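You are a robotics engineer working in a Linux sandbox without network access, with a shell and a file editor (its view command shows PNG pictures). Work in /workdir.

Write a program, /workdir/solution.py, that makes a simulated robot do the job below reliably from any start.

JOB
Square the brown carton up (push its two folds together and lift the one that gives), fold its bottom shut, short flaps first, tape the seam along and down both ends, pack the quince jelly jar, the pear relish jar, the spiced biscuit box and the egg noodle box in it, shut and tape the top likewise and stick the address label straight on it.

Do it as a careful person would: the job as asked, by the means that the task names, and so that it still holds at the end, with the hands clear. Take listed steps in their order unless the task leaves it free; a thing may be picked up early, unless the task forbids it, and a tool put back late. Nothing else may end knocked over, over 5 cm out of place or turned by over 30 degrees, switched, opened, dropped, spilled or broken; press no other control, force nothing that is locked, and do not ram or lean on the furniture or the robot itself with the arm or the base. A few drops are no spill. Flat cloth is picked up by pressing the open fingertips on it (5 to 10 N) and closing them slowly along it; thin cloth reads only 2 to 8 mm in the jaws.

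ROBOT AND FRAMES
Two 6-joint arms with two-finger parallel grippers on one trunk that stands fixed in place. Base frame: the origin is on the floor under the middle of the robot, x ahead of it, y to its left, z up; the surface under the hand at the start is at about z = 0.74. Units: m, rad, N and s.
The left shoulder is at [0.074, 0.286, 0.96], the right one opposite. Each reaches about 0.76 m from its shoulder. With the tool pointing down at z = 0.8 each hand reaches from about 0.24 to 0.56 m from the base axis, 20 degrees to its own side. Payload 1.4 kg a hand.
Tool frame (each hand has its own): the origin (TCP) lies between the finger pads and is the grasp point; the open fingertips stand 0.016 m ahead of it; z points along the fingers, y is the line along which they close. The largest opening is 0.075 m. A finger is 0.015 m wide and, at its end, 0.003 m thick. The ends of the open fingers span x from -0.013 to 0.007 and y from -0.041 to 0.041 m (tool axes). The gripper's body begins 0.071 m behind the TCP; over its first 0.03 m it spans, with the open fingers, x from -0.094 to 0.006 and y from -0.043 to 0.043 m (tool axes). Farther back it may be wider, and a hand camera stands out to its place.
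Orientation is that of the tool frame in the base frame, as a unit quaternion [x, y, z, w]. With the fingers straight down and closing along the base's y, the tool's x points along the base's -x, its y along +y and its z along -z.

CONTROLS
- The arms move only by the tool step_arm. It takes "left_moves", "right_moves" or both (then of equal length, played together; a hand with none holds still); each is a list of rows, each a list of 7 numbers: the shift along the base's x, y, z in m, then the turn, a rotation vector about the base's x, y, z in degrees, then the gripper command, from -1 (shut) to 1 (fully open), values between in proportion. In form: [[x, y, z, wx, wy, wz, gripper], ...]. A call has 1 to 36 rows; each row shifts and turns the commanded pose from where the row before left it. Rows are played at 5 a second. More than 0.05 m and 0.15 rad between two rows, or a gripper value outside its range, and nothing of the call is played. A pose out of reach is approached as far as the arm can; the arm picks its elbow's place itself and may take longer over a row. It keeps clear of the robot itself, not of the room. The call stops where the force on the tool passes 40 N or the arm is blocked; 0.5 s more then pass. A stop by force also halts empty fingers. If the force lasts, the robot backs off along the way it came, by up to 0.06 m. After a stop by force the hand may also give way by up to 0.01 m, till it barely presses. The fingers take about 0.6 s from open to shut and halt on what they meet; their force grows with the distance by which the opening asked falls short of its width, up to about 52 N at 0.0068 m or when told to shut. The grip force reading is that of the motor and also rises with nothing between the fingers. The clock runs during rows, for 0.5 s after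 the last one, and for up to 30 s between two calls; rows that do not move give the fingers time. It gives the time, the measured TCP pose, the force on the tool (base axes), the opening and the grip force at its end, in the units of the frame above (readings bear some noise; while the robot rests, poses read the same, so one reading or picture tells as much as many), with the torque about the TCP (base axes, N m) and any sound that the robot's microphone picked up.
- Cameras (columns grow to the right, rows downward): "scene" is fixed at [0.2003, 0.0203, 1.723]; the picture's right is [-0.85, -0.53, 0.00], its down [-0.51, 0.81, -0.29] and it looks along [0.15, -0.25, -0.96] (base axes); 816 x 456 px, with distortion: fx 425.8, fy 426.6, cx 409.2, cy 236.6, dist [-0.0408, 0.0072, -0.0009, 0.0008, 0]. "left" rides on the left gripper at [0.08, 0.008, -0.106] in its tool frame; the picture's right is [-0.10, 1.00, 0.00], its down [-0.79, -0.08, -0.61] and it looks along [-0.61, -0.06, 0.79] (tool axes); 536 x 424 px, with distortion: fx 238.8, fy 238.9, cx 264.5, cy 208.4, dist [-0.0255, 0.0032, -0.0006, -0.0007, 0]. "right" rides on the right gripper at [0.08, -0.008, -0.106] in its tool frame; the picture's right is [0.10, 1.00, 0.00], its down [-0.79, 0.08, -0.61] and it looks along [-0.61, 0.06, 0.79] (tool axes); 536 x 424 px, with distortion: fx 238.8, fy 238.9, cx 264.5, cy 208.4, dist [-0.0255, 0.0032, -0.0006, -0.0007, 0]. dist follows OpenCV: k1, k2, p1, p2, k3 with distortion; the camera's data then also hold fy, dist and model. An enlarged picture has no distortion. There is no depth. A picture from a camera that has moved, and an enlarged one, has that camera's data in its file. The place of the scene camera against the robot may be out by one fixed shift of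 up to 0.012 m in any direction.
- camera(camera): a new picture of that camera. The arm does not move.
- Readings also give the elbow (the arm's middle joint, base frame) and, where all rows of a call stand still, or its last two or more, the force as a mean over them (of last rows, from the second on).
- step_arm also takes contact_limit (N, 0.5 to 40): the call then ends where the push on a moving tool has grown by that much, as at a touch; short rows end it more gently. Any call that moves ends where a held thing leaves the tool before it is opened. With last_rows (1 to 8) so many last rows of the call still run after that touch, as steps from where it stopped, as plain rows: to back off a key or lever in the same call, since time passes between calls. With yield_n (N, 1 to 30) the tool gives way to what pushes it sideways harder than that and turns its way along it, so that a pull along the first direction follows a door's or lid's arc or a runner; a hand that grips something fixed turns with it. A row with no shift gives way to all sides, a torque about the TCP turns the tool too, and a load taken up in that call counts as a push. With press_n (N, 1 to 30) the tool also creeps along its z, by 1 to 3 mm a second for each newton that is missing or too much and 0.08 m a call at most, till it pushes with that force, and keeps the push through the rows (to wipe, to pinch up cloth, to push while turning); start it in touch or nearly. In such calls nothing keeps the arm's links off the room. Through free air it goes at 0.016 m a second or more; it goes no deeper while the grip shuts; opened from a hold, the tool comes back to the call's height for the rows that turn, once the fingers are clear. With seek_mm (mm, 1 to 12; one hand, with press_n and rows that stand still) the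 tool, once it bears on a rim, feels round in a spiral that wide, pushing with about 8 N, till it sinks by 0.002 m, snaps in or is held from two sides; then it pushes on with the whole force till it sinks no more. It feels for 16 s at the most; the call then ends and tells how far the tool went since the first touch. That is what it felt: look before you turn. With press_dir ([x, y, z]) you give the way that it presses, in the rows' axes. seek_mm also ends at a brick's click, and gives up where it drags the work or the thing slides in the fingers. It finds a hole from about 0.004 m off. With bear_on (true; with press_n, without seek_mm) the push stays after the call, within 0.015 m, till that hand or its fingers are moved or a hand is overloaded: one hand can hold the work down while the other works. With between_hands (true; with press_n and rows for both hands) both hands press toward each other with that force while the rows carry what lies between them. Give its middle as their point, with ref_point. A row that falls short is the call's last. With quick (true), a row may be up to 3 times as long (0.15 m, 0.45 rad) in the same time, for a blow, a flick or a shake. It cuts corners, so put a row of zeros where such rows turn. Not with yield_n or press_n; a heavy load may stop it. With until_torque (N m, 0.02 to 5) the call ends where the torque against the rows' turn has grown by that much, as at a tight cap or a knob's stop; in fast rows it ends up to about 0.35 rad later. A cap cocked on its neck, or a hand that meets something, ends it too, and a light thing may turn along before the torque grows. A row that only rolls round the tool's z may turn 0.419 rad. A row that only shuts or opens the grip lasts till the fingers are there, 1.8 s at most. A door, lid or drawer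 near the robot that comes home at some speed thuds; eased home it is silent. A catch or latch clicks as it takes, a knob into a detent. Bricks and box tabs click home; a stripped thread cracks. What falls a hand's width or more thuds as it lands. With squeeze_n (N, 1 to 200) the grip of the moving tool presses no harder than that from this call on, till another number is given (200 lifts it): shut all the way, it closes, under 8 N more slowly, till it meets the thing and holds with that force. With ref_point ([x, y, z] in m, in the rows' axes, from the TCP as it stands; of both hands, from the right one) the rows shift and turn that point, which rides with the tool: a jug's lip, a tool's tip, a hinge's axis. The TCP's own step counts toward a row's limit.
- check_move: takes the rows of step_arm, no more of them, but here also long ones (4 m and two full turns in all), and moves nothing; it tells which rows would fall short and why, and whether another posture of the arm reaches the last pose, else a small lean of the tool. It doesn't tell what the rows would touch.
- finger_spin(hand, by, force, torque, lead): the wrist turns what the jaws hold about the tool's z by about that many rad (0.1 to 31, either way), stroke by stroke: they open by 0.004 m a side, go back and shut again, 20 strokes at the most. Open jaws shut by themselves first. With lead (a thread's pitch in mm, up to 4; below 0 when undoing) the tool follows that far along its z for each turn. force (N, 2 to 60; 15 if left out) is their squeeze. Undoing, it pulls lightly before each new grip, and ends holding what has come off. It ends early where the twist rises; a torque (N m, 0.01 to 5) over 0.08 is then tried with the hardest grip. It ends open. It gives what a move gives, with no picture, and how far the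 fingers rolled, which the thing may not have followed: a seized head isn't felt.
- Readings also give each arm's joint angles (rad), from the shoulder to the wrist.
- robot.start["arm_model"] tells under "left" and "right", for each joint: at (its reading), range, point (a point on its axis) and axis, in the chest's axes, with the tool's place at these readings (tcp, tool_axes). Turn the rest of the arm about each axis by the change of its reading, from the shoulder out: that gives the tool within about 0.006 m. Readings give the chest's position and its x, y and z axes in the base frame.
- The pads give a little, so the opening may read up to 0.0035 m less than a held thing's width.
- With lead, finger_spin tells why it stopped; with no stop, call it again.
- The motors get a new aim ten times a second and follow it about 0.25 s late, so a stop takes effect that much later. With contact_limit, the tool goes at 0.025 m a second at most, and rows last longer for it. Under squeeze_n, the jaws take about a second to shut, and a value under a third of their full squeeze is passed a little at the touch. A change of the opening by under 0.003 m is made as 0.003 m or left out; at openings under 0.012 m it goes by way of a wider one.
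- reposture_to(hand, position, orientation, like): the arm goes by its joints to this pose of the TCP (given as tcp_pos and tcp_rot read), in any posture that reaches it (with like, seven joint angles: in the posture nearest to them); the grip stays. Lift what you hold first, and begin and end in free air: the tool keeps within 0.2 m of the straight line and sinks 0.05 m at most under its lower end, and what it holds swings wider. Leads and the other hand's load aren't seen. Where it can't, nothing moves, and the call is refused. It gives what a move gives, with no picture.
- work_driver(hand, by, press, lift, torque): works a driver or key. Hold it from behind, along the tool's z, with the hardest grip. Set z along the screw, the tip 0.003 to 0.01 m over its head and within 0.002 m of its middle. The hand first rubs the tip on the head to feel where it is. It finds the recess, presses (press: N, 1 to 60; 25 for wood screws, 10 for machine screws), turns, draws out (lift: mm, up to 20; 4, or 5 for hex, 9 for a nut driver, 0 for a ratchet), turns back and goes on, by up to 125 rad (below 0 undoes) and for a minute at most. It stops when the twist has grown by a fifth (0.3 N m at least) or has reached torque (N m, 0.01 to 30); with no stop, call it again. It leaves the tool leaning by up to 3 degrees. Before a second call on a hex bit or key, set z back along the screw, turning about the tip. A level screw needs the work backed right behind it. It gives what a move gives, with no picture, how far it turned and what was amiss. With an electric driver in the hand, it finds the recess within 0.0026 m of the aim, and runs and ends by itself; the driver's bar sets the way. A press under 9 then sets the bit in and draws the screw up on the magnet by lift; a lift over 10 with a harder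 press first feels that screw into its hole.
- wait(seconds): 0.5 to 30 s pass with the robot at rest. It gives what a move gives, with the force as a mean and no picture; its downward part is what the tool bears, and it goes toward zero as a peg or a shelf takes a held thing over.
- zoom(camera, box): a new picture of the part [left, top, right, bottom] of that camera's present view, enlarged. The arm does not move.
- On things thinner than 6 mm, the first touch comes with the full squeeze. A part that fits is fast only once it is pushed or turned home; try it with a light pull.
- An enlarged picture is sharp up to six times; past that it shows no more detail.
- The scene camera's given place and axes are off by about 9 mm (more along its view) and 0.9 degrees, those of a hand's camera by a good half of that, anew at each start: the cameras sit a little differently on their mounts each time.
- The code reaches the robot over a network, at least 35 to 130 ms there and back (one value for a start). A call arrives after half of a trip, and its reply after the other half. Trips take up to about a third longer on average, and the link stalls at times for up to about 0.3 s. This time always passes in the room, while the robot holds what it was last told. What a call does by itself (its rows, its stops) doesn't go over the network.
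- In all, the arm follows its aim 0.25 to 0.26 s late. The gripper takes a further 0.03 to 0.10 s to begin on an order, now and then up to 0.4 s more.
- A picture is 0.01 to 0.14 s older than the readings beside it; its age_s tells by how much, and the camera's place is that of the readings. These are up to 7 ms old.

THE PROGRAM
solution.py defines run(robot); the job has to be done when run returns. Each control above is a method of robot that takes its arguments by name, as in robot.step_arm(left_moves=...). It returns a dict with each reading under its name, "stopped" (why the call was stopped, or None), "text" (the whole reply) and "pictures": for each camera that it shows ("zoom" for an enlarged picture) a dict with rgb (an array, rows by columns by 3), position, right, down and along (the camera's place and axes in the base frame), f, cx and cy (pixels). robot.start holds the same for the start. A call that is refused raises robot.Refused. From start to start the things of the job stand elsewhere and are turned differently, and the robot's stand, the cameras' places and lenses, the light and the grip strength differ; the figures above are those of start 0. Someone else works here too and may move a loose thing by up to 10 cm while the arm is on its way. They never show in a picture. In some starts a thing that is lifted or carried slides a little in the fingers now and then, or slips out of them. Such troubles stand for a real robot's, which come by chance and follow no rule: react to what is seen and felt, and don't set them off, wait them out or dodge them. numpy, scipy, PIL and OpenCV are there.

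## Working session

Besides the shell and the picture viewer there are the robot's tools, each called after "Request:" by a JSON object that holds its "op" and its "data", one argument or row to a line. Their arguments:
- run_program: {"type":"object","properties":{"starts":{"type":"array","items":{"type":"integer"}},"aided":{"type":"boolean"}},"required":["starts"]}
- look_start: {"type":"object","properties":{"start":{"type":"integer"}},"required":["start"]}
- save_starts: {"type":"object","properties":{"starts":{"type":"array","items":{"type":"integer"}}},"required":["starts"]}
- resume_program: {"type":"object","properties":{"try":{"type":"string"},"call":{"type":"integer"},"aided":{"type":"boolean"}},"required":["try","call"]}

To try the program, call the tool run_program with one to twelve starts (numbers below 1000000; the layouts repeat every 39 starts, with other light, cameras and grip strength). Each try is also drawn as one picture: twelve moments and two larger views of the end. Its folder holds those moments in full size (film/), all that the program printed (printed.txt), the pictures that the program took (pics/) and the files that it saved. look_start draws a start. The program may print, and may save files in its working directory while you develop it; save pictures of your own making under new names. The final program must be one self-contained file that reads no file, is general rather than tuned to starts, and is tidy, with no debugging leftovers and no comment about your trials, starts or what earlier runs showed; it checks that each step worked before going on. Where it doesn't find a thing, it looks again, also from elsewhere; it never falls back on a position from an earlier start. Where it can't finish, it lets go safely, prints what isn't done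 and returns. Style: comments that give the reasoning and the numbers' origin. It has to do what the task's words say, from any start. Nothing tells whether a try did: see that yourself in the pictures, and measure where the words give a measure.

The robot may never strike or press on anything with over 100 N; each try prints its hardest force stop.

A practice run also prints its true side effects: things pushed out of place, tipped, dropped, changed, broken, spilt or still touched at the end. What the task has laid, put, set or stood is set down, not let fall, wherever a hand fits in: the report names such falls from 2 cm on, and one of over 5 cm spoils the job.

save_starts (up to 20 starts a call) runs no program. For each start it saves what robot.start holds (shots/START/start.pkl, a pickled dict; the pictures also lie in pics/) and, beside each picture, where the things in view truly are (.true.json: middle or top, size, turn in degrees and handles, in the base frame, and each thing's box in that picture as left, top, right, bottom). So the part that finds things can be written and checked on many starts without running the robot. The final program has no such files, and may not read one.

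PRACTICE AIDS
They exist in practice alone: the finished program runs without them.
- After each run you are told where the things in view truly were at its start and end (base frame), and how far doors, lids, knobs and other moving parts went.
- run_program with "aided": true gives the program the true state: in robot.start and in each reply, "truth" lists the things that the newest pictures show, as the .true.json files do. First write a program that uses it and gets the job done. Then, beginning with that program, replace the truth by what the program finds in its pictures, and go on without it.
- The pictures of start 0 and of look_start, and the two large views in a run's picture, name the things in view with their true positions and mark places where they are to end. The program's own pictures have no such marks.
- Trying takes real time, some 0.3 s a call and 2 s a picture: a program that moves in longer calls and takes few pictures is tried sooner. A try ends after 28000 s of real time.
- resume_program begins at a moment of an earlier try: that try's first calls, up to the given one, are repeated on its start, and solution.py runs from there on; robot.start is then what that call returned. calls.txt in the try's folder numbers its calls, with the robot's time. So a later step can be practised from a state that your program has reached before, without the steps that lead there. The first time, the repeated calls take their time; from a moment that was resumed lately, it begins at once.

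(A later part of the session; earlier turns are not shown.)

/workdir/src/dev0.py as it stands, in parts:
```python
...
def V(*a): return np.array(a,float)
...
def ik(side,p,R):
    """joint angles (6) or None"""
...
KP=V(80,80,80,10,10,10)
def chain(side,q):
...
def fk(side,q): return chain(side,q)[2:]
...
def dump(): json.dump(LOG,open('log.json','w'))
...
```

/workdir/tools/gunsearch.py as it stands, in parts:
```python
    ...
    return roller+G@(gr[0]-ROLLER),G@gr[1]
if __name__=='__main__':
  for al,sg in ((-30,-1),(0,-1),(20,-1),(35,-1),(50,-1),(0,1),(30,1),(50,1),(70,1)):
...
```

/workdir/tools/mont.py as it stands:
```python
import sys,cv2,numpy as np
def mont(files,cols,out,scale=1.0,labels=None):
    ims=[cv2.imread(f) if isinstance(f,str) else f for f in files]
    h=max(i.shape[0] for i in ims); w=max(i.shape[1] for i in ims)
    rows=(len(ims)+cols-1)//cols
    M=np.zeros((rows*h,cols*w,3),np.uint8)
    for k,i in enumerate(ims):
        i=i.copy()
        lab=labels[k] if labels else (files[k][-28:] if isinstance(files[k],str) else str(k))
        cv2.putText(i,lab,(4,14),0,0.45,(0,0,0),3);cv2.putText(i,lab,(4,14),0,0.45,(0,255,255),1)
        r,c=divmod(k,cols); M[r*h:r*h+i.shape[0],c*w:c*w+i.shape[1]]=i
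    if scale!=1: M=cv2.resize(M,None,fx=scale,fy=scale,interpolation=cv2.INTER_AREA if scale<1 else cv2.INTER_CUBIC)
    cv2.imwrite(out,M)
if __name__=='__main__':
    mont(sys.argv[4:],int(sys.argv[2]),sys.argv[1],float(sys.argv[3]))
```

```bash
cd /workdir; python3 tools/mont.py view/a.jpg 5 0.6 $(ls runs/015_start28/pics/*left.png | sed -n '2,11p') $(ls runs/015_start28/pics/*right.png | sed -n '2,11p'); python3 - <<'E'
import pickle,numpy as np
D,S=pickle.load(open('/workdir/runs/015_start28/views.pkl','rb'))
p=D[3]['pic']; print({k:v for k,v in p.items() if k!='rgb'})
import sys; sys.path.insert(0,'/workdir/src')
from dev0 import *
for d in D[1:4]+D[30:32]:
    p,R=d['pose'];pic=d['pic']
    print(R.T@(np.array(pic['position'])-p),R.T@pic['right'],R.T@pic['down'],R.T@pic['along'])
    q=np.delete(d['q'],2); pf,Rf=fk(d['h'],q); print('  fk',np.round((pf-p)*1000,1),np.degrees(Ro.from_matrix(Rf@R.T).as_rotvec()))
print(S['arm_model'])
E
```

```text
{'position': array([ 0.3966, -0.0053,  1.0782]), 'right': array([ 0.2659, -0.7423,  0.6152]), 'down': array([-0.8995, -0.4205, -0.1186]), 'along': array([ 0.3468, -0.5218, -0.7794]), 'f': 238.8, 'cx': 264.5, 'cy': 208.4, 'fy': 238.9, 'dist': array([-0.0255,  0.0032, -0.0006, -0.0007,  0.    ]), 'model': 'radial', 'age_s': 0.031}
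[ 0.0796  0.0078 -0.1055] [-0.0978  0.9952  0.0012] [-0.788  -0.0766 -0.6107] [-0.6077 -0.0607  0.7917]
  fk [ 0.3 -0.2  0.1] [0.0245 0.0331 0.0208]
[ 0.0794  0.0082 -0.1053] [-0.0993  0.9951 -0.0017] [-0.7864 -0.0795 -0.6127] [-0.6098 -0.0595  0.7903]
  fk [-0.1 -0.1 -0.2] [-0.034  -0.0222 -0.0478]
[ 0.0791  0.0076 -0.1059] [-0.1004  0.995  -0.0015] [-0.7867 -0.0803 -0.6121] [-0.6091 -0.0602  0.7908]
  fk [-0.   0.2 -0.5] [ 0.0563 -0.0104 -0.048 ]
[ 0.078  -0.0077 -0.1063] [ 0.0967  0.9953 -0.    ] [-0.7869  0.0765 -0.6123] [-0.6095  0.0591  0.7906]
  fk [0.1 0.3 0.4] [-0.0157 -0.1514  0.0342]
[ 0.0784 -0.0073 -0.1058] [0.0953 0.9954 0.0009] [-0.7866  0.0759 -0.6128] [-0.6101  0.0576  0.7902]
  fk [ 0.1 -0.4 -0.3] [-0.0232 -0.039  -0.1248]
{'left': {'at': [-0.5037, 0.09931, 0.0, 1.78425, 1.25943, 1.57987, -0.50056], 'range': [[-2.58309, 3.01942], [-1.53589, 2.05949], [0.0, 0.0], [0.03491, 3.05433], [-1.53589, 1.53589], [0.03491, 3.10669], [-2.05949, 2.05949]], 'point': [[0.06, 0.3, -0.0409], [0.0775, 0.3096, 0.0], [0.0775, 0.3096, 0.0], [0.1004, 0.3223, 0.2627], [0.3208, 0.4437, 0.2444], [0.3553, 0.4627, 0.1704], [0.3205, 0.4439, 0.1351]], 'axis': [[0.0, 0.0, -1.0], [-0.4827, 0.8758, 0.0], [0.0, 0.0, 0.0], [-0.4827, 0.8758, 0.0], [-0.4827, 0.8758, 0.0], [0.8758, 0.4827, -0.0014], [0.0056, -0.0073, 1.0]], 'slides': [False, False, False, False, False, False, False], 'tcp': [0.2758, 0.4447, 0.0044], 'tool_axes': [[-1.0, -0.0032, 0.0055], [-0.0032, 1.0, 0.0073], [-0.0056, 0.0073, -1.0]]}, 'right': {'at': [0.19565, 0.30631, 0.0, 1.52699, 1.30254, 1.56382, 0.19687], 'range': [[-2.58309, 3.01942], [-1.53589, 2.05949], [0.0, 0.0], [0.03491, 3.05433], [-1.53589, 1.53589], [0.03491, 3.10669], [-2.05949, 2.05949]], 'point': [[0.06, -0.3, -0.0409], [0.0796, -0.2961, 0.0], [0.0796,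 -0.2961, 0.0], [0.1577, -0.2806, 0.2517], [0.4051, -0.2316, 0.2461], [0.4442, -0.2238, 0.1723], [0.4056, -0.2312, 0.1368]], 'axis': [[0.0, 0.0, 1.0], [-0.1945, 0.9809, 0.0], [0.0, 0.0, 0.0], [-0.1945, 0.9809, 0.0], [-0.1945, 0.9809, 0.0], [-0.9809, -0.1945, -0.0057], [0.0042, 0.008, -1.0]], 'slides': [False, False, False, False, False, False, False], 'tcp': [0.3622, -0.2301, 0.0056], 'tool_axes': [[-1.0, 0.0012, -0.0042], [0.0012, 1.0, 0.008], [0.0042, 0.008, -1.0]]}}
```

View /workdir/view/a.jpg

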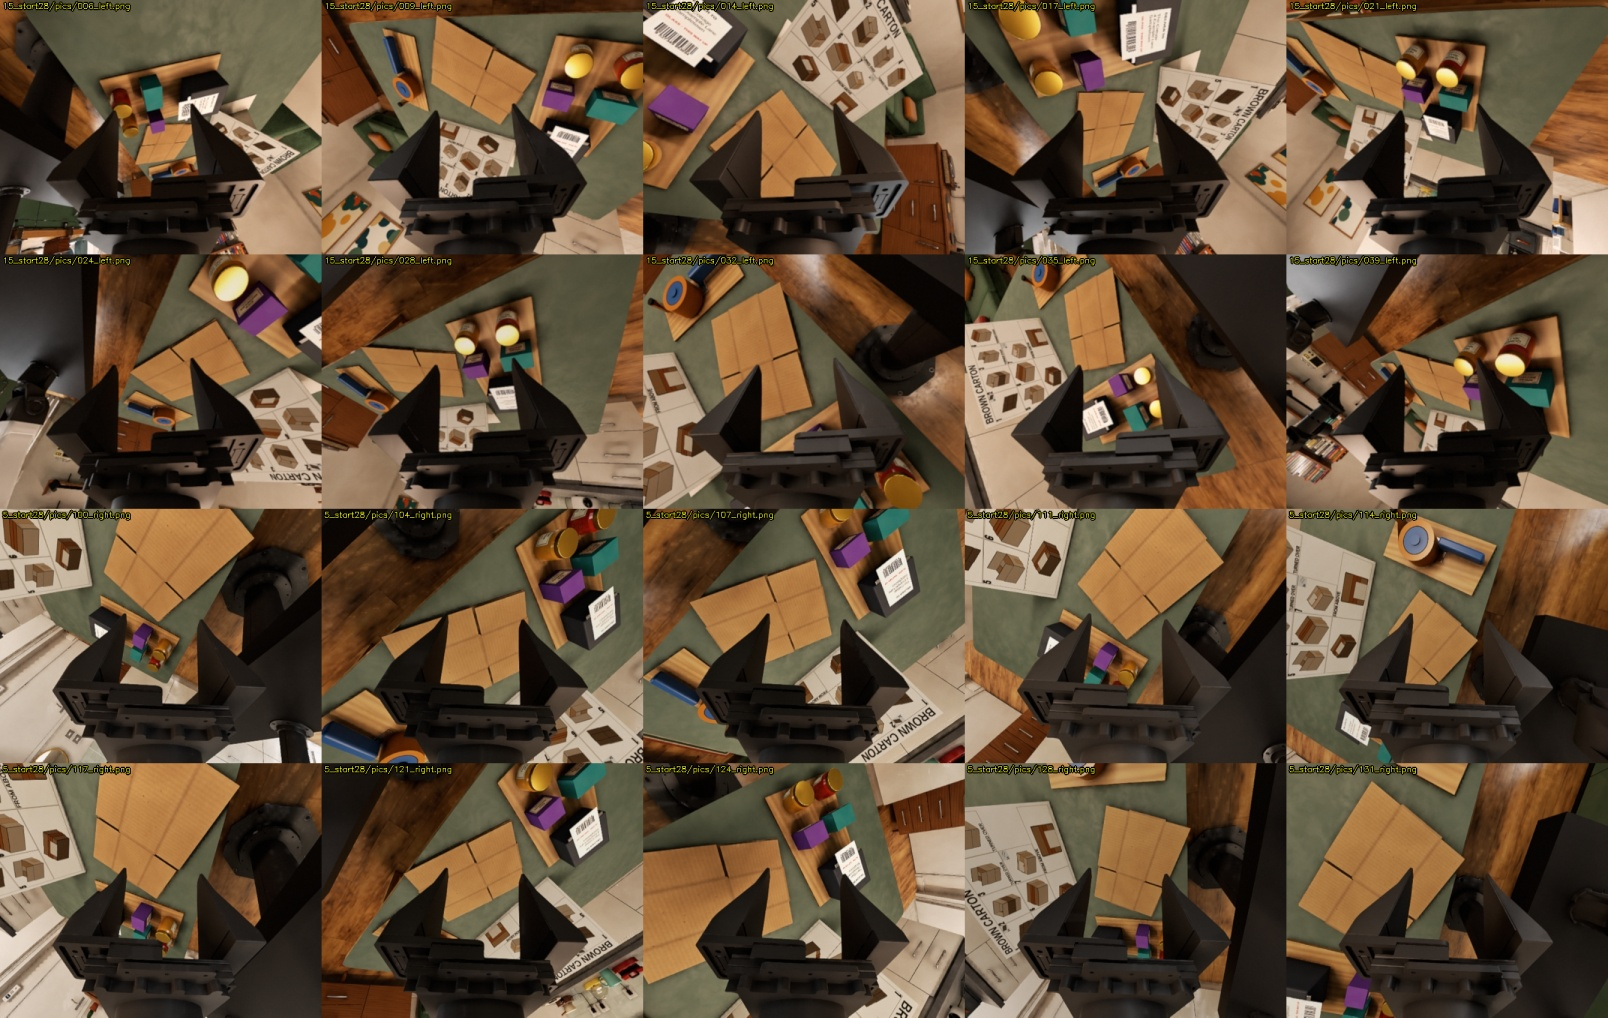

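```bash
cd /workdir; cat > tools/ba.py <<'E'
import sys,pickle; sys.path.insert(0,'/workdir/src')
from dev0 import *
def gmask(h):
    m=np.full((424,536),255,np.uint8)
    P=np.array([[205,168],[60,290],[55,345],[110,424],[440,424],[475,330],[440,270],[335,165],[315,180],[318,305],[215,305],[222,180]])
    cv2.fillPoly(m,[P],0); return cv2.erode(m,np.ones((15,15),np.uint8))
def rays(pic,uv):
    K=np.array([[pic['f'],0,pic['cx']],[0,pic.get('fy',pic['f']),pic['cy']],[0,0,1]])
    n=cv2.undistortPoints(np.asarray(uv,np.float64).reshape(-1,1,2),K,np.array(pic.get('dist',np.zeros(5)),float)).reshape(-1,2)
    return np.c_[n,np.ones(len(n))]
def camR(pic):
    U,_,W=np.linalg.svd(np.column_stack([pic['right'],pic['down'],pic['along']])); return U@W
def feats(d):
    g=cv2.cvtColor(d['pic']['rgb'],cv2.COLOR_RGB2GRAY)
    g=np.clip(255*(g/255.)**0.7,0,255).astype(np.uint8)
    s=cv2.SIFT_create(2500,contrastThreshold=0.012,enable_precise_upscale=True)
    k,de=s.detectAndCompute(g,gmask(d['h']) if d['h']!='scene' else None)
    de=np.sqrt(de/de.sum(1,keepdims=True))
    return np.array([x.pt for x in k]),de
if __name__=='__main__':
    D,S=pickle.load(open(sys.argv[1],'rb'))
    F=[feats(d) for d in D]; print([len(f[0]) for f in F])
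    RY=[rays(d['pic'],f[0]) for d,f in zip(D,F)]
    M={}
    for i in range(len(D)):
        for j in range(i):
            sim=F[i][1]@F[j][1].T
            b=sim.argmax(1); s=np.partition(sim,-2,axis=1); d1=np.sqrt(np.maximum(2-2*s[:,-1],0)); d2=np.sqrt(2-2*s[:,-2])
            ok=(d1<0.8*d2)&(sim.argmax(0)[b]==np.arange(len(b)))
            a=np.nonzero(ok)[0]; b=b[a]
            if len(a)<12: continue
            A=RY[i][a];B=RY[j][b]
            base=np.linalg.norm(D[i]['pic']['position']-D[j]['pic']['position'])
            E,m=cv2.findEssentialMat(A[:,:2],B[:,:2],np.eye(3),cv2.RANSAC,0.999,1.0/240)
            if m is None or m.sum()<12: continue
            m=m.ravel()>0; M[i,j]=(a[m],b[m])
    print(len(M),sum(len(v[0]) for v in M.values()))
    pickle.dump((F,RY,M),open(sys.argv[1].replace('views','match'),'wb'))
    C=np.zeros(len(D),int)
    for (i,j),v in M.items(): C[i]+=len(v[0]);C[j]+=len(v[0])
    print(C)
E
time python3 tools/ba.py runs/015_start28/views.pkl
```

```text
[2500, 575, 878, 1097, 951, 729, 936, 871, 899, 1100, 954, 833, 1070, 951, 954, 854, 512, 977, 840, 1089, 894, 645, 507, 533, 490, 589, 839, 847, 870, 852, 951, 794, 976, 766, 787, 660, 960, 1047, 705, 871, 683, 960, 796, 690, 681, 716, 744, 914, 918, 943, 915]
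790 34173
[2068  524 1599 1948 1586  304 1316 1173 1093 2256  654  869 1834 1608 1918 1536  412 2109 1020 1852 1226 1142  841  972  835 1011 1087 1036 1101 1666 1705
 1079 1661  534 1331  583 2303 2433  319 1388 1027  824 1215 1182  691 1616  859 2271 2281 2163 2285]
real	1m25.964s
user	2m32.930s
sys	0m1.107s
```

```bash
cd /workdir; cat > tools/ba2.py <<'E'
import sys,pickle; sys.path.insert(0,'/workdir/src'); sys.path.insert(0,'/workdir/tools')
from ba import *
from scipy.optimize import least_squares
import scipy.sparse as sp
run=sys.argv[1]
D,S=pickle.load(open(run+'/views.pkl','rb')); F,RY,M=pickle.load(open(run+'/match.pkl','rb'))
N=len(D)
C0=np.array([d['pic']['position'] for d in D]); R0=np.array([camR(d['pic']) for d in D])
pairs=[(i,j,a,b) for (i,j),(a,b) in M.items() if len(a)>=18]
I=np.concatenate([[i]*len(a) for i,j,a,b in pairs]); J=np.concatenate([[j]*len(a) for i,j,a,b in pairs])
KA=np.concatenate([a for i,j,a,b in pairs]);KB=np.concatenate([b for i,j,a,b in pairs])
A=np.array([RY[i][k] for i,k in zip(I,KA)]);B=np.array([RY[j][k] for j,k in zip(J,KB)])
A/=np.linalg.norm(A,axis=1)[:,None];B/=np.linalg.norm(B,axis=1)[:,None]
def epi(C,R):
    a=np.einsum('nij,nj->ni',R[I],A);b=np.einsum('nij,nj->ni',R[J],B);t=C[J]-C[I]
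    t/=np.linalg.norm(t,axis=1)[:,None]+1e-9
    na=np.cross(t,a);nb=np.cross(t,b)
    return 240*np.einsum('ni,ni->n',na,b)/np.sqrt((na**2).sum(1)+(nb**2).sum(1)+1e-6)
Q=[None if d['h']=='scene' else np.delete(d['q'],2) for d in D]
MT=[None if d['h']=='scene' else (lambda p,R:(R.T@(C0[k]-p),R.T@R0[k]))(*fk(d['h'],Q[k])) for k,d in enumerate(D)]
def cams(x):
    C=C0.copy();R=R0.copy()
    for k,d in enumerate(D):
        if d['h']=='scene': continue
        o=x[:6] if d['h']=='left' else x[6:12]
        p,Rt=fk(d['h'],Q[k]+o); C[k]=p+Rt@MT[k][0]; R[k]=Rt@MT[k][1]
    return C,R
x=np.zeros(12)
far=np.linalg.norm(C0[I]-C0[J],axis=1)>0.05
for sc in (15,6,3):
    r=least_squares(lambda x:np.r_[epi(*cams(x))[far][::5],x/0.03],x,loss='cauchy',f_scale=sc); x=r.x
    print(sc,np.degrees(x),np.median(abs(epi(*cams(x)))))
C,R=cams(x)
# tracks
e=abs(epi(C,R)); ok=(e<8)|~far
par={}
def find(a):
    while par.setdefault(a,a)!=a: par[a]=par[par[a]]; a=par[a]
    return a
for n in np.nonzero(ok)[0]: par[find((I[n],KA[n]))]=find((J[n],KB[n]))
T={}
for a in list(par): T.setdefault(find(a),[]).append(a)
T=[t for t in T.values() if len({i for i,k in t})==len(t) and len(t)>=3 and np.ptp(C0[[i for i,k in t]],axis=0).max()>0.08]
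print(len(T),sum(map(len,T)))
oi=np.array([i for t in T for i,k in t]); ot=np.array([n for n,t in enumerate(T) for _ in t]); ob=np.array([RY[i][k] for t in T for i,k in t])
fo=np.array([D[i]['pic']['f'] for i in oi])
def tri(C,R,w):
    d=np.einsum('nij,nj->ni',R[oi],ob); d/=np.linalg.norm(d,axis=1)[:,None]
    Pm=(np.eye(3)-d[:,:,None]*d[:,None,:])*w[:,None,None]
    H=np.zeros((len(T),3,3));g=np.zeros((len(T),3)); np.add.at(H,ot,Pm); np.add.at(g,ot,np.einsum('nij,nj->ni',Pm,C[oi]))
    return np.linalg.solve(H+1e-9*np.eye(3),g[...,None])[...,0]
def resid(C,R,P):
    c=np.einsum('nji,nj->ni',R[oi],P[ot]-C[oi]); return c,(c[:,:2]/c[:,2:]-ob[:,:2])*fo[:,None]
P=tri(C,R,np.ones(len(oi)))
Cp,Rp=C.copy(),R.copy()
for it,sc in enumerate([8,8,5,5,3,3,2,2,1.5,1,1,1,.7,.7,.7,.7]):
    c,r=resid(C,R,P); n=np.linalg.norm(r,axis=1); w=1/(1+(n/sc)**2)*(c[:,2]>0.05)
    Jc=np.zeros((len(c),2,3));Jc[:,0,0]=Jc[:,1,1]=1/c[:,2];Jc[:,:,2]=-c[:,:2]/c[:,2:]**2;Jc*=fo[:,None,None]
    JP=np.einsum('nab,ncb->nac',Jc,R[oi]); d=P[ot]-C[oi]
    JR=np.cross(JP,d[:,None,:]); JC=np.concatenate([-JP,JR],2)
    Hp=np.zeros((len(T),3,3));gp=np.zeros((len(T),3));np.add.at(Hp,ot,np.einsum('n,nai,naj->nij',w,JP,JP));np.add.at(gp,ot,np.einsum('n,nai,na->ni',w,JP,r))
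    Hi=np.linalg.inv(Hp+np.eye(3)*10)
    Hc=np.zeros((N,6,6));gc=np.zeros((N,6));np.add.at(Hc,oi,np.einsum('n,nai,naj->nij',w,JC,JC));np.add.at(gc,oi,np.einsum('n,nai,na->ni',w,JC,r))
    pw=np.r_[[1/0.01**2]*3,[1/0.03**2]*3]*0.2
    Hc+=np.diag(pw); gc+=pw*np.c_[C-Cp,Ro.from_matrix(R@Rp.transpose(0,2,1)).as_rotvec()]
    W=np.zeros((N,6,len(T),3)); W[oi,:,ot,:]=np.einsum('n,nai,naj->nij',w,JC,JP); W=W.reshape(N*6,len(T),3)
    WH=np.einsum('itj,tjk->itk',W,Hi).reshape(N*6,-1); W=W.reshape(N*6,-1)
    from scipy.linalg import block_diag
    Sx=block_diag(*Hc)-WH@W.T; dx=-np.linalg.solve(Sx,gc.ravel()-WH@gp.ravel())
    P=P-np.einsum('tjk,tk->tj',Hi,gp+(W.T@dx).reshape(-1,3)); dx=dx.reshape(N,6)
    C=C+dx[:,:3];R=Ro.from_rotvec(dx[:,3:]).as_matrix()@R
print('median',np.median(n),(n<1).mean(),np.bincount(oi[n<1],minlength=N))
sd=np.sqrt(np.diag(np.linalg.inv(Sx))).reshape(N,6)
pickle.dump(dict(C=C,R=R,P=P,Sx=Sx,cnt=np.bincount(oi[n<1],minlength=N),oi=oi,ot=ot,n=n,ob=ob),open(run+'/ba.pkl','wb'))
E
time python3 tools/ba2.py runs/015_start28
```

```text
15 [ 1.2609 -1.1483  0.3122 -0.8866  2.567   0.6692 -0.0779  0.6128 -2.7457  4.7999  2.561   0.1588] 0.8824956283580115
6 [ 1.3138 -0.8876  0.1889 -0.9262  2.5627  0.6728 -0.1389  0.6739 -2.5944  4.6736  2.5124  0.1544] 0.8698957975717605
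3 [ 1.427  -0.5924  0.1642 -1.0794  2.5432  0.6565 -0.2356  0.5826 -2.1537  4.4142  2.4019  0.1748] 0.8418637425072562
1941 10747
median 0.29921905252832354 0.8539127198287895 [261  30 192 282 243  53 192 195 166 309 140 109 274 277 268 216  22 333 172 242 230 115  52  62  54  58 130 160 181 243 270 112 270  67 212 118 334 353  48
 204 110 114 150 125 110 195 113 247 253 264 247]
real	0m3.760s
user	0m5.979s
sys	0m0.367s
```

```bash
cd /workdir; cat > tools/ba3.py <<'E'
import sys,pickle; sys.path.insert(0,'/workdir/src'); sys.path.insert(0,'/workdir/tools')
from ba import *
from scipy.optimize import least_squares
run=sys.argv[1]
D,S=pickle.load(open(run+'/views.pkl','rb')); B=pickle.load(open(run+'/ba.pkl','rb'))
K=[k for k,d in enumerate(D) if d['h']!='scene']
Q={k:np.delete(D[k]['q'],2) for k in K}
MT={h:(V(0.0795,0.008*s,-0.1056),camR(dict(right=V(-0.098*s,0.995,0),down=V(-0.787,-0.077*s,-0.612),along=V(-0.609,-0.06*s,0.791)))) for h,s in(('left',1),('right',-1))}
def grav(h,q):
    P,A,p,R=chain(h,q); g=V(0,0,-9.81)
    ms=[(1,(P[1]+P[2])/2,1.4),(2,(P[2]+P[3])/2,1.0),(3,(P[3]+P[4])/2,0.46),(4,P[4]+R@V(0,0,0.01),0.35),(5,p+R@V(-0.035,0,-0.09),0.65)]
    return np.array([sum(A[j]@np.cross(c-P[j],m*g) for l,c,m in ms if l>=j) for j in range(6)])
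G={k:grav(D[k]['h'],Q[k]) for k in K}
LAG={k:(ik(D[k]['h'],*D[k]['cmd'])-Q[k])*KP for k in K}
def model(x,k,terms):
    h=D[k]['h']; y=x[7:].reshape(2,-1,6)[0 if h=='left' else 1]
    dq=y[0].copy()
    for n,t in enumerate(terms): dq+=y[2+n]*t(k)
    p,R=fk(h,Q[k]+dq)
    return p+R@(MT[h][0]+y[1][:3]),R@Ro.from_rotvec(y[1][3:]).as_matrix()@MT[h][1]
def errs(x,terms):
    Rg=Ro.from_rotvec(x[3:6]).as_matrix(); o=V(0.45,-0.1,0.8); E=np.zeros((len(D),6))
    for k in K:
        c,R=model(x,k,terms); c=o+(1+x[6])*Rg@(c-o)+x[:3]; R=Rg@R
        E[k]=np.r_[c-B['C'][k],Ro.from_matrix(R@B['R'][k].T).as_rotvec()]
    return E
idx=np.array([6*k+j for k in K for j in range(6)])
cov=np.linalg.inv(B['Sx'])[np.ix_(idx,idx)]*0.4**2+np.diag(np.tile([0.0003**2]*3+[0.0008**2]*3,len(K)))
L=np.linalg.cholesky(np.linalg.inv(cov)).T
def fit(name,terms):
    n=2+len(terms); pr=np.r_[[1]*7,np.tile(np.r_[[0.04]*6,[0.004]*3,[0.008]*3,[0.03]*6*len(terms)],2)]
    r=least_squares(lambda x:np.r_[L@errs(x,terms)[K].ravel(),x/pr],np.zeros(7+12*n))
    E=errs(r.x,terms)[K]
    print(name,'cost',round(r.cost),'med',np.median(np.linalg.norm(E[:,:3],axis=1))*1000,np.degrees(np.median(np.linalg.norm(E[:,3:],axis=1))))
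    return r.x,E
if __name__=='__main__':
    g=lambda k:G[k]; sg=lambda k:np.tanh(G[k]/0.03); lag=lambda k:np.tanh(LAG[k]/V(.5,.5,.5,.05,.05,.05)); lin=lambda k:Q[k]-V(.4,.3,1.6,.3,1.57,0)
    for name,t in (('const',[]),('g',[g]),('sg',[sg]),('lag',[lag]),('lin',[lin]),('g sg',[g,sg]),('g sg lag lin',[g,sg,lag,lin])):
        x,E=fit(name,t)
        if len(t)!=1 or name=='g': y=x[7:].reshape(2,-1,6); print(np.round(np.degrees(y[0]),2)[[0]+list(range(2,2+len(t)))],'\n',np.round(np.degrees(y[1]),2)[[0]+list(range(2,2+len(t)))],'\n mount',y[:,1])
E
time python3 tools/ba3.py runs/015_start28
```

```text
const cost 876 med 1.315093383936064 0.23658030485581902
[[ 2.47  0.46 -0.15 -1.17  2.17  0.23]] 
 [[-1.22  0.74  0.22  2.81  1.7   0.01]] 
 mount [[-0.0012  0.0055 -0.0042  0.0042 -0.0012 -0.0029]
 [ 0.0007 -0.0033 -0.0066  0.0048 -0.0004  0.0016]]
g cost 618 med 1.1921351717669046 0.15777165603410742
[[ 2.45  0.31 -0.03 -1.4   2.13  0.31]
 [ 0.    0.02  0.02  0.28  0.43  2.21]] 
 [[-1.18  0.53 -0.83  2.72  1.7  -0.05]
 [-0.    0.03  0.22  0.45  0.83  1.49]] 
 mount [[-0.0016  0.0056 -0.0032  0.0043  0.0004 -0.003 ]
 [-0.     -0.0034 -0.0047  0.0044  0.0027  0.0017]]
sg cost 659 med 1.1627941209305641 0.18941083690230512
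lag cost 525 med 1.1206621910677776 0.16845840221957764
lin cost 742 med 1.345204396819867 0.1937717433177394
g sg cost 577 med 1.1167446813611215 0.15386450428209258
[[ 2.48  0.2  -0.   -1.43  2.13  0.31]
 [ 0.    0.02  0.02  0.24  0.47 -1.66]
 [ 0.    0.11 -0.    0.03 -0.02  0.17]] 
 [[-1.18  0.3  -0.43  2.63  1.74 -0.01]
 [-0.    0.03  0.21  0.09  0.46 -1.52]
 [ 0.    0.17 -0.24  0.15  0.12  0.11]] 
 mount [[-0.0017  0.0055 -0.0031  0.0043  0.0003 -0.003 ]
 [ 0.     -0.0034 -0.0049  0.0036  0.003   0.0017]]
g sg lag lin cost 217 med 0.7493831887162872 0.10119268884257297
[[ 2.41  0.55 -0.42 -1.56  2.14  0.26]
 [ 0.   -0.04  0.11  0.38  0.76 -1.14]
 [ 0.    0.31 -0.24  0.02  0.01  0.12]
 [-0.28 -0.03 -0.03  0.01  0.   -0.01]
 [ 0.22  0.92  0.43  0.29  0.15  0.01]] 
 [[-1.26  1.24 -0.52  1.86  1.68 -0.04]
 [ 0.   -0.17  0.31  0.38  0.92 -0.27]
 [ 0.    0.7  -0.29  0.14  0.08 -0.  ]
 [-0.23 -0.    0.01 -0.01 -0.04 -0.06]
 [-0.02  1.67  0.18  0.44  0.24 -0.03]] 
 mount [[-0.0019  0.0057 -0.0021  0.0038  0.0003 -0.0031]
 [ 0.0004 -0.0036 -0.0051  0.0037  0.0028  0.0017]]
real	0m11.787s
user	0m14.805s
sys	0m0.059s
```

```bash
cd /workdir
python3 - <<'E'
import sys,pickle; sys.path.insert(0,'src'); sys.path.insert(0,'tools')
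sys.argv=['','runs/015_start28']
from ba3 import *
x,E=fit('const',[])
Rg=Ro.from_rotvec(x[3:6]).as_matrix(); o=V(0.45,-0.1,0.8)
P=o+(B['P']-x[:3]-o)@Rg/(1+x[6])
good=np.bincount(B['ot'],B['n']<1)>=4
m=good&(P[:,0]>0.2)&(P[:,0]<0.9)&(abs(P[:,1])<0.8)&(abs(P[:,2]-0.745)<0.02)
print(m.sum(),np.histogram(P[m,2],np.arange(0.73,0.762,0.002)))
im=np.full((700,1200,3),255,np.uint8)
for p in P[good]:
    c=np.clip((p[2]-0.735)/0.02,0,1); col=cv2.applyColorMap(np.uint8([[c*255]]),cv2.COLORMAP_JET)[0,0].tolist() if abs(p[2]-0.745)<0.02 else (0,0,0)
    cv2.circle(im,(int(400-p[1]*1000),int(900-p[0]*1000)),3,col,-1)
cv2.imwrite('view/a.jpg',im)
print('scene',o+(B['C'][0]-x[:3]-o)@Rg/(1+x[6])-D[0]['pic']['position'])
for s in range(0,39,3):
    st=pickle.load(open(f'shots/{s}/start.pkl','rb'))
    print(s,st['chest position'],np.round(st['chest axes'],3).tolist()[2],st['pictures']['right']['f'],st['pictures']['right']['rgb'].shape,st['pictures']['scene']['rgb'].shape,st['arm_model']['left']['point'][0])
E
```

```text
const cost 876 med 1.315093383936064 0.23658030485581902
298 (array([ 2,  9,  8, 10,  9, 23, 34, 46, 63, 69, 11,  6,  1,  2,  1,  1]), array([0.73 , 0.732, 0.734, 0.736, 0.738, 0.74 , 0.742, 0.744, 0.746, 0.748, 0.75 , 0.752, 0.754, 0.756, 0.758, 0.76 , 0.762]))
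scene [ 0.0063 -0.0049  0.0046]
0 [-0.0, 0.0001, 0.9601] [0.0, 0.0, 1.0] 238.8 (424, 536, 3) (456, 816, 3) [0.06, 0.3, -0.0409]
3 [0.0, -0.0, 0.96] [0.0, 0.0, 1.0] 238.8 (424, 536, 3) (456, 816, 3) [0.06, 0.3, -0.0409]
6 [-0.0, 0.0, 0.96] [0.0, 0.0, 1.0] 238.8 (424, 536, 3) (456, 816, 3) [0.06, 0.3, -0.0409]
9 [0.0001, -0.0001, 0.96] [0.0, 0.0, 1.0] 238.8 (424, 536, 3) (456, 816, 3) [0.06, 0.3, -0.0409]
12 [-0.0, 0.0002, 0.96] [0.0, 0.0, 1.0] 238.8 (424, 536, 3) (456, 816, 3) [0.06, 0.3, -0.0409]
15 [0.0001, -0.0, 0.9601] [0.0, 0.0, 1.0] 238.8 (424, 536, 3) (456, 816, 3) [0.06, 0.3, -0.0409]
18 [-0.0001, 0.0, 0.9602] [0.0, 0.0, 1.0] 238.8 (424, 536, 3) (456, 816, 3) [0.06, 0.3, -0.0409]
21 [0.0002, 0.0, 0.96] [0.0, 0.0, 1.0] 238.8 (424, 536, 3) (456, 816, 3) [0.06, 0.3, -0.0409]
24 [0.0002, 0.0001, 0.9601] [0.0, 0.0, 1.0] 238.8 (424, 536, 3) (456, 816, 3) [0.06, 0.3, -0.0409]
27 [0.0, -0.0, 0.9601] [0.0, 0.0, 1.0] 238.8 (424, 536, 3) (456, 816, 3) [0.06, 0.3, -0.0409]
30 [0.0, 0.0001, 0.9599] [0.0, 0.0, 1.0] 238.8 (424, 536, 3) (456, 816, 3) [0.06, 0.3, -0.0409]
33 [0.0, 0.0001, 0.96] [0.0, 0.0, 1.0] 238.8 (424, 536, 3) (456, 816, 3) [0.06, 0.3, -0.0409]
36 [0.0, -0.0, 0.9599] [0.0, 0.0, 1.0] 238.8 (424, 536, 3) (456, 816, 3) [0.06, 0.3, -0.0409]
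```

View /workdir/view/a.jpg

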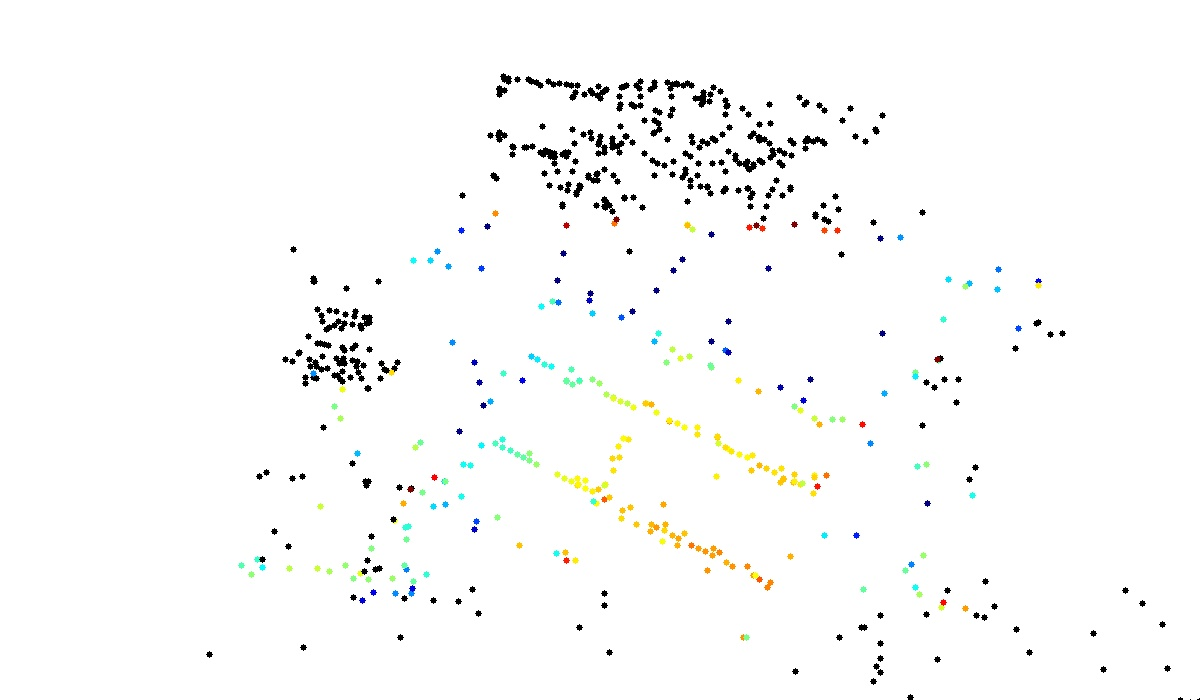

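```bash
cd /workdir; python3 - <<'E'
import sys,pickle; sys.path.insert(0,'src'); sys.path.insert(0,'tools')
sys.argv=['','runs/015_start28']
from ba3 import *
for h in('left','right'):
    ks=[k for k in K if D[k]['h']==h][:22]
    dq=np.array([ik(h,*D[b]['cmd'])-ik(h,*D[a]['cmd']) for a,b in zip(ks,ks[1:])]); lag=np.array([LAG[k] for k in ks[1:]]); g=np.array([G[k] for k in ks[1:]])
    for j in range(6):
        m=abs(dq[:,j])>0.05; s=np.sign(dq[m,j]); A=np.c_[s,np.ones(m.sum()),g[m,j],s*abs(g[m,j])]
        c=np.linalg.lstsq(A[:,:2],lag[m,j],rcond=None)[0]; c2=np.linalg.lstsq(A,lag[m,j],rcond=None)[0]
        print(h,j,c,np.std(lag[m,j]-A[:,:2]@c).round(3),c2,np.std(lag[m,j]-A@c2).round(3),'g',g[:,j].min().round(2),g[:,j].max().round(2))
E
```

```text
left 0 [ 0.349  -0.1829] 0.157 [ 0.349  -0.1829  0.      0.    ] 0.157 g 0.0 0.0
left 1 [ 0.7903 -0.3143] 0.388 [-0.1722 -0.1535 -0.0419  0.1368] 0.273 g 3.21 11.53
left 2 [ 0.4835 -0.0909] 0.377 [ 2.7284 -2.3497  0.4465 -0.4438] 0.35 g 4.52 5.56
left 3 [0.0646 0.0423] 0.034 [ 0.0754  0.0353  0.01   -0.0194] 0.033 g -0.07 0.99
left 4 [ 0.0646 -0.0233] 0.026 [ 0.0669 -0.0235  0.0014 -0.0113] 0.026 g -0.26 0.42
left 5 [ 0.0481 -0.0141] 0.034 [ 0.0659 -0.0156 -0.0371 -0.709 ] 0.033 g -0.04 0.04
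right 0 [0.3447 0.064 ] 0.141 [0.3447 0.064  0.     0.    ] 0.141 g 0.0 0.0
right 1 [0.6775 0.188 ] 0.333 [-0.1091  0.0722 -0.0028  0.1346] 0.158 g 1.82 10.27
right 2 [ 0.6    -0.5204] 0.272 [-0.5757 -0.5044 -0.008   0.2391] 0.259 g 4.0 5.43
right 3 [0.0527 0.0387] 0.038 [ 0.0496  0.0419 -0.0189 -0.0002] 0.037 g -0.39 0.68
right 4 [0.0738 0.0177] 0.03 [ 0.0402  0.0097 -0.0215  0.1288] 0.026 g -0.4 0.37
right 5 [0.0455 0.0121] 0.025 [ 0.0355  0.0145 -0.5028  0.471 ] 0.023 g -0.03 0.03
```

```bash
cd /workdir; python3 - <<'E'
import json,glob
for s in range(39):
    T={}
    for f in glob.glob(f'shots/{s}/pics/*.true.json'):
        for t in json.load(open(f))['things']: T.setdefault(t['name'],[]).append(t)
    def g(n,k=0):
        if n not in T: return '      -      '
        t=T[n][k]; c=t.get('centre',t.get('top')); return f"{c[0]:.2f},{c[1]:5.2f},{t['yaw']:4.0f}"
    pb={g('parts board',k) for k in range(len(T.get('parts board',[])))}
    print(f"{s:2d}",'C',g('brown carton inside'),'|B',sorted(pb),'|q',g('quince jelly jar')[:10],'p',g('pear relish jar')[:10],'b',g('spiced biscuit box')[:10],'n',g('egg noodle box')[:10],'l',g('address label')[:10])
E
```

```text
 0 C 0.35,-0.24, -84 |B ['0.43, 0.03, -88'] |q 0.30, 0.07 p 0.31,-0.03 b 0.39, 0.08 n 0.39,-0.03 l 0.51, 0.03
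 1 C 0.41,-0.08, -85 |B ['0.48, 0.19, -95'] |q 0.36, 0.25 p 0.35, 0.15 b 0.44, 0.24 n 0.43, 0.13 l 0.56, 0.18
 2 C 0.46,-0.27, -90 |B ['0.53, 0.00,-100'] |q 0.41, 0.07 p 0.40,-0.03 b 0.50, 0.06 n 0.48,-0.05 l 0.61,-0.01
 3 C 0.38,-0.22, -82 |B ['0.44, 0.05, -90'] |q 0.31, 0.10 p 0.31, 0.01 b 0.39, 0.10 n 0.39,-0.01 l 0.51, 0.05
 4 C 0.40,-0.06,-108 |B ['0.43, 0.19, -91'] |q 0.30, 0.24 p 0.30, 0.15 b 0.38, 0.25 n 0.38, 0.14 l 0.50, 0.19
 5 C 0.44,-0.12, -84 |B [] |q 0.36, 0.19 p 0.36, 0.09 b 0.44, 0.20 n 0.45, 0.09 l 0.56, 0.15
 6 C 0.45,-0.15, -93 |B ['0.53, 0.10,  99'] |q 0.66, 0.07 p 0.65, 0.17 b 0.58, 0.06 n 0.56, 0.16 l 0.45, 0.09
 7 C 0.38,-0.13, -85 |B ['0.44, 0.14, -88'] |q 0.31, 0.18 p 0.32, 0.09 b 0.40, 0.19 n 0.40, 0.08 l 0.52, 0.14
 8 C 0.48,-0.23, -67 |B ['0.50, 0.04, -89'] |q 0.37, 0.09 p 0.37,-0.01 b 0.46, 0.09 n 0.46,-0.02 l 0.58, 0.04
 9 C 0.43,-0.15,-112 |B ['0.49, 0.09, -86'] |q 0.35, 0.12 p 0.36, 0.03 b 0.44, 0.13 n 0.45, 0.02 l 0.56, 0.09
10 C 0.43,-0.05, -87 |B ['0.50, 0.17, -89'] |q 0.37, 0.22 p 0.37, 0.12 b 0.45, 0.22 n 0.45, 0.11 l 0.57, 0.17
11 C 0.31,-0.31, -66 |B [] |q 0.52,-0.03 p 0.50, 0.07 b 0.43,-0.05 n 0.41, 0.06 l 0.31,-0.02
12 C 0.43,-0.06,-101 |B ['0.44, 0.17, -93'] |q 0.31, 0.22 p 0.31, 0.13 b 0.40, 0.22 n 0.39, 0.11 l 0.52, 0.16
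13 C 0.47,-0.10,-105 |B ['0.48, 0.13, -86'] |q 0.35, 0.17 p 0.36, 0.08 b 0.44, 0.18 n 0.44, 0.07 l 0.56, 0.14
14 C 0.46,-0.12, -90 |B ['0.54, 0.12, -94'] |q 0.41, 0.17 p 0.40, 0.08 b 0.49, 0.17 n 0.49, 0.06 l 0.61, 0.11
15 C 0.40,-0.27, -87 |B ['0.50,-0.03, -92'] |q 0.37, 0.03 p 0.36,-0.07 b 0.45, 0.03 n 0.45,-0.08 l 0.57,-0.03
16 C 0.49,-0.26, -81 |B ['0.53,-0.03, -90'] |q 0.40, 0.02 p 0.40,-0.08 b 0.48, 0.02 n 0.48,-0.09 l 0.60,-0.03
17 C 0.48,-0.11,-103 |B ['0.53, 0.12, -93'] |q 0.40, 0.17 p 0.40, 0.08 b 0.49, 0.17 n 0.48, 0.06 l 0.60, 0.11
18 C 0.33,-0.11, -95 |B ['0.38, 0.12, -92'] |q 0.26, 0.17 p 0.25, 0.08 b 0.34, 0.17 n 0.34, 0.06 l 0.46, 0.12
19 C 0.41,-0.13, -84 |B ['0.50, 0.13, -90'] |q 0.37, 0.18 p 0.37, 0.08 b 0.46, 0.18 n 0.46, 0.07 l 0.58, 0.13
20 C 0.41,-0.12, -87 |B ['0.44, 0.14, -83'] |q 0.31, 0.17 p 0.32, 0.07 b 0.39, 0.18 n 0.40, 0.07 l 0.52, 0.14
21 C 0.35,-0.10, -85 |B ['0.43, 0.14, -86'] |q 0.30, 0.18 p 0.31, 0.08 b 0.39, 0.19 n 0.39, 0.08 l 0.51, 0.14
22 C 0.43,-0.21,-109 |B ['0.48, 0.03, -91'] |q 0.35, 0.08 p 0.35,-0.02 b 0.44, 0.08 n 0.44,-0.03 l 0.56, 0.02
23 C 0.31,-0.29, -76 |B ['0.39,-0.02, -89'] |q 0.26, 0.02 p 0.26,-0.07 b 0.35, 0.03 n 0.35,-0.08 l 0.47,-0.02
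24 C 0.42,-0.26, -85 |B ['0.49,-0.03, -93'] |q 0.36, 0.03 p 0.35,-0.07 b 0.44, 0.03 n 0.44,-0.09 l 0.56,-0.03
25 C 0.40,-0.10, -92 |B [] |q 0.37, 0.18 p 0.37, 0.09 b 0.46, 0.18 n 0.46, 0.07 l 0.58, 0.13
26 C 0.39,-0.20,-101 |B ['0.44, 0.03, -91'] |q 0.31, 0.08 p 0.31,-0.02 b 0.40, 0.08 n 0.39,-0.03 l 0.52, 0.03
27 C 0.45,-0.20,-110 |B ['0.49, 0.04, -86'] |q 0.36, 0.08 p 0.37,-0.01 b 0.45, 0.09 n 0.45,-0.02 l 0.57, 0.05
28 C 0.43,-0.15,-115 |B ['0.49, 0.08, -95'] |q 0.36, 0.14 p 0.36, 0.04 b 0.45, 0.14 n 0.44, 0.03 l 0.57, 0.07
29 C 0.45,-0.17, -95 |B ['0.48, 0.08, -90'] |q 0.35, 0.13 p 0.35, 0.03 b 0.43, 0.13 n 0.43, 0.02 l 0.55, 0.08
30 C 0.42,-0.18,-115 |B ['0.50, 0.04, -91'] |q 0.37, 0.09 p 0.37,-0.00 b 0.46, 0.09 n 0.45,-0.02 l 0.57, 0.04
31 C 0.42,-0.03,-122 |B ['0.48, 0.20, -96'] |q 0.36, 0.26 p 0.35, 0.17 b 0.45, 0.26 n 0.43, 0.15 l 0.56, 0.20
32 C 0.37,-0.12, -83 |B ['0.43, 0.13, -93'] |q 0.30, 0.19 p 0.30, 0.09 b 0.39, 0.18 n 0.38, 0.07 l 0.51, 0.13
33 C 0.36,-0.20,-103 |B ['0.45, 0.04, -87'] |q 0.31, 0.08 p 0.32,-0.02 b 0.40, 0.09 n 0.40,-0.02 l 0.52, 0.04
34 C 0.42,-0.08, -97 |B ['0.49, 0.20, -88'] |q 0.36, 0.24 p 0.36, 0.14 b 0.45, 0.24 n 0.45, 0.14 l 0.57, 0.20
35 C 0.40,-0.07, -77 |B ['0.43, 0.18, -89'] |q 0.30, 0.22 p 0.30, 0.12 b 0.38, 0.23 n 0.39, 0.12 l 0.50, 0.18
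36 C 0.36,-0.17, -89 |B [] |q 0.31, 0.12 p 0.30, 0.02 b 0.39, 0.12 n 0.39, 0.01 l 0.51, 0.06
37 C 0.35,-0.08, -98 |B ['0.44, 0.20, -91'] |q 0.31, 0.25 p 0.31, 0.15 b 0.40, 0.25 n 0.39, 0.14 l 0.52, 0.20
38 C 0.34,-0.26, -63 |B ['0.44, 0.02, -98'] |q 0.32, 0.08 p 0.30,-0.01 b 0.40, 0.08 n 0.39,-0.03 l 0.51, 0.01
```

```bash
cd /workdir; head -12 runs/014_start28/calls.txt | cut -c1-150; tail -4 runs/014_start28/calls.txt | cut -c1-150; head -3 runs/010_start7/calls.txt | cut -c1-150; python3 - <<'E'
import pickle
D,S=pickle.load(open('/workdir/runs/015_start28/views.pkl','rb'))
print(S.keys()); print(S['text'][:1500])
E
```

```text
1 1.6 s step_arm
2 1.7 s camera
3 4.9 s step_arm
4 6.1 s step_arm
5 7.1 s step_arm
6 8.2 s step_arm
7 8.2 s camera
8 9.3 s step_arm
9 10.3 s step_arm
10 11.3 s step_arm
11 11.4 s camera
12 12.4 s step_arm
30 44.7 s step_arm
31 48.5 s step_arm
32 48.6 s camera
33 48.7 s camera
1 2.5 s step_arm
2 4.1 s step_arm
3 5.2 s step_arm
dict_keys(['stopped', 'text', 'time_s', 'left_tcp_pos', 'left_tcp_rot', 'left_force', 'left_moment', 'left_gripper_width', 'left_grasp_force', 'left_joint angles', 'left_elbow', 'right_tcp_pos', 'right_tcp_rot', 'right_force', 'right_moment', 'right_gripper_width', 'right_grasp_force', 'right_joint angles', 'right_elbow', 'chest position', 'chest axes', 'truth', 'pictures', 'arm_model'])
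time_s: 0.0
left_tcp_pos: [0.2756, 0.4448, 0.9644]
left_tcp_rot: [-0.002, 1.0, 0.003, -0.003]
left_force: [-0.7, 0.3, 0.0]
left_moment: [0.03, 0.01, -0.01]
left_gripper_width: 0.0749
left_grasp_force: 0.1
left_joint angles: [-0.504, 0.099, 0.0, 1.784, 1.26, 1.58, -0.501]
left_elbow: [0.1002, 0.3222, 1.2231]
right_tcp_pos: [0.3623, -0.2301, 0.9655]
right_tcp_rot: [0.001, 1.0, 0.004, 0.002]
right_force: [0.5, 0.1, 0.9]
right_moment: [0.03, 0.0, 0.03]
right_gripper_width: 0.0749
right_grasp_force: 0.1
right_joint angles: [0.195, 0.305, 0.0, 1.527, 1.302, 1.564, 0.197]
right_elbow: [0.158, -0.2811, 1.212]
chest position: [-0.0001, 0.0, 0.96]
chest axes: [[1.0, 0.0, 0.0], [0.0, 1.0, 0.0], [0.0, 0.0, 1.0]]
```

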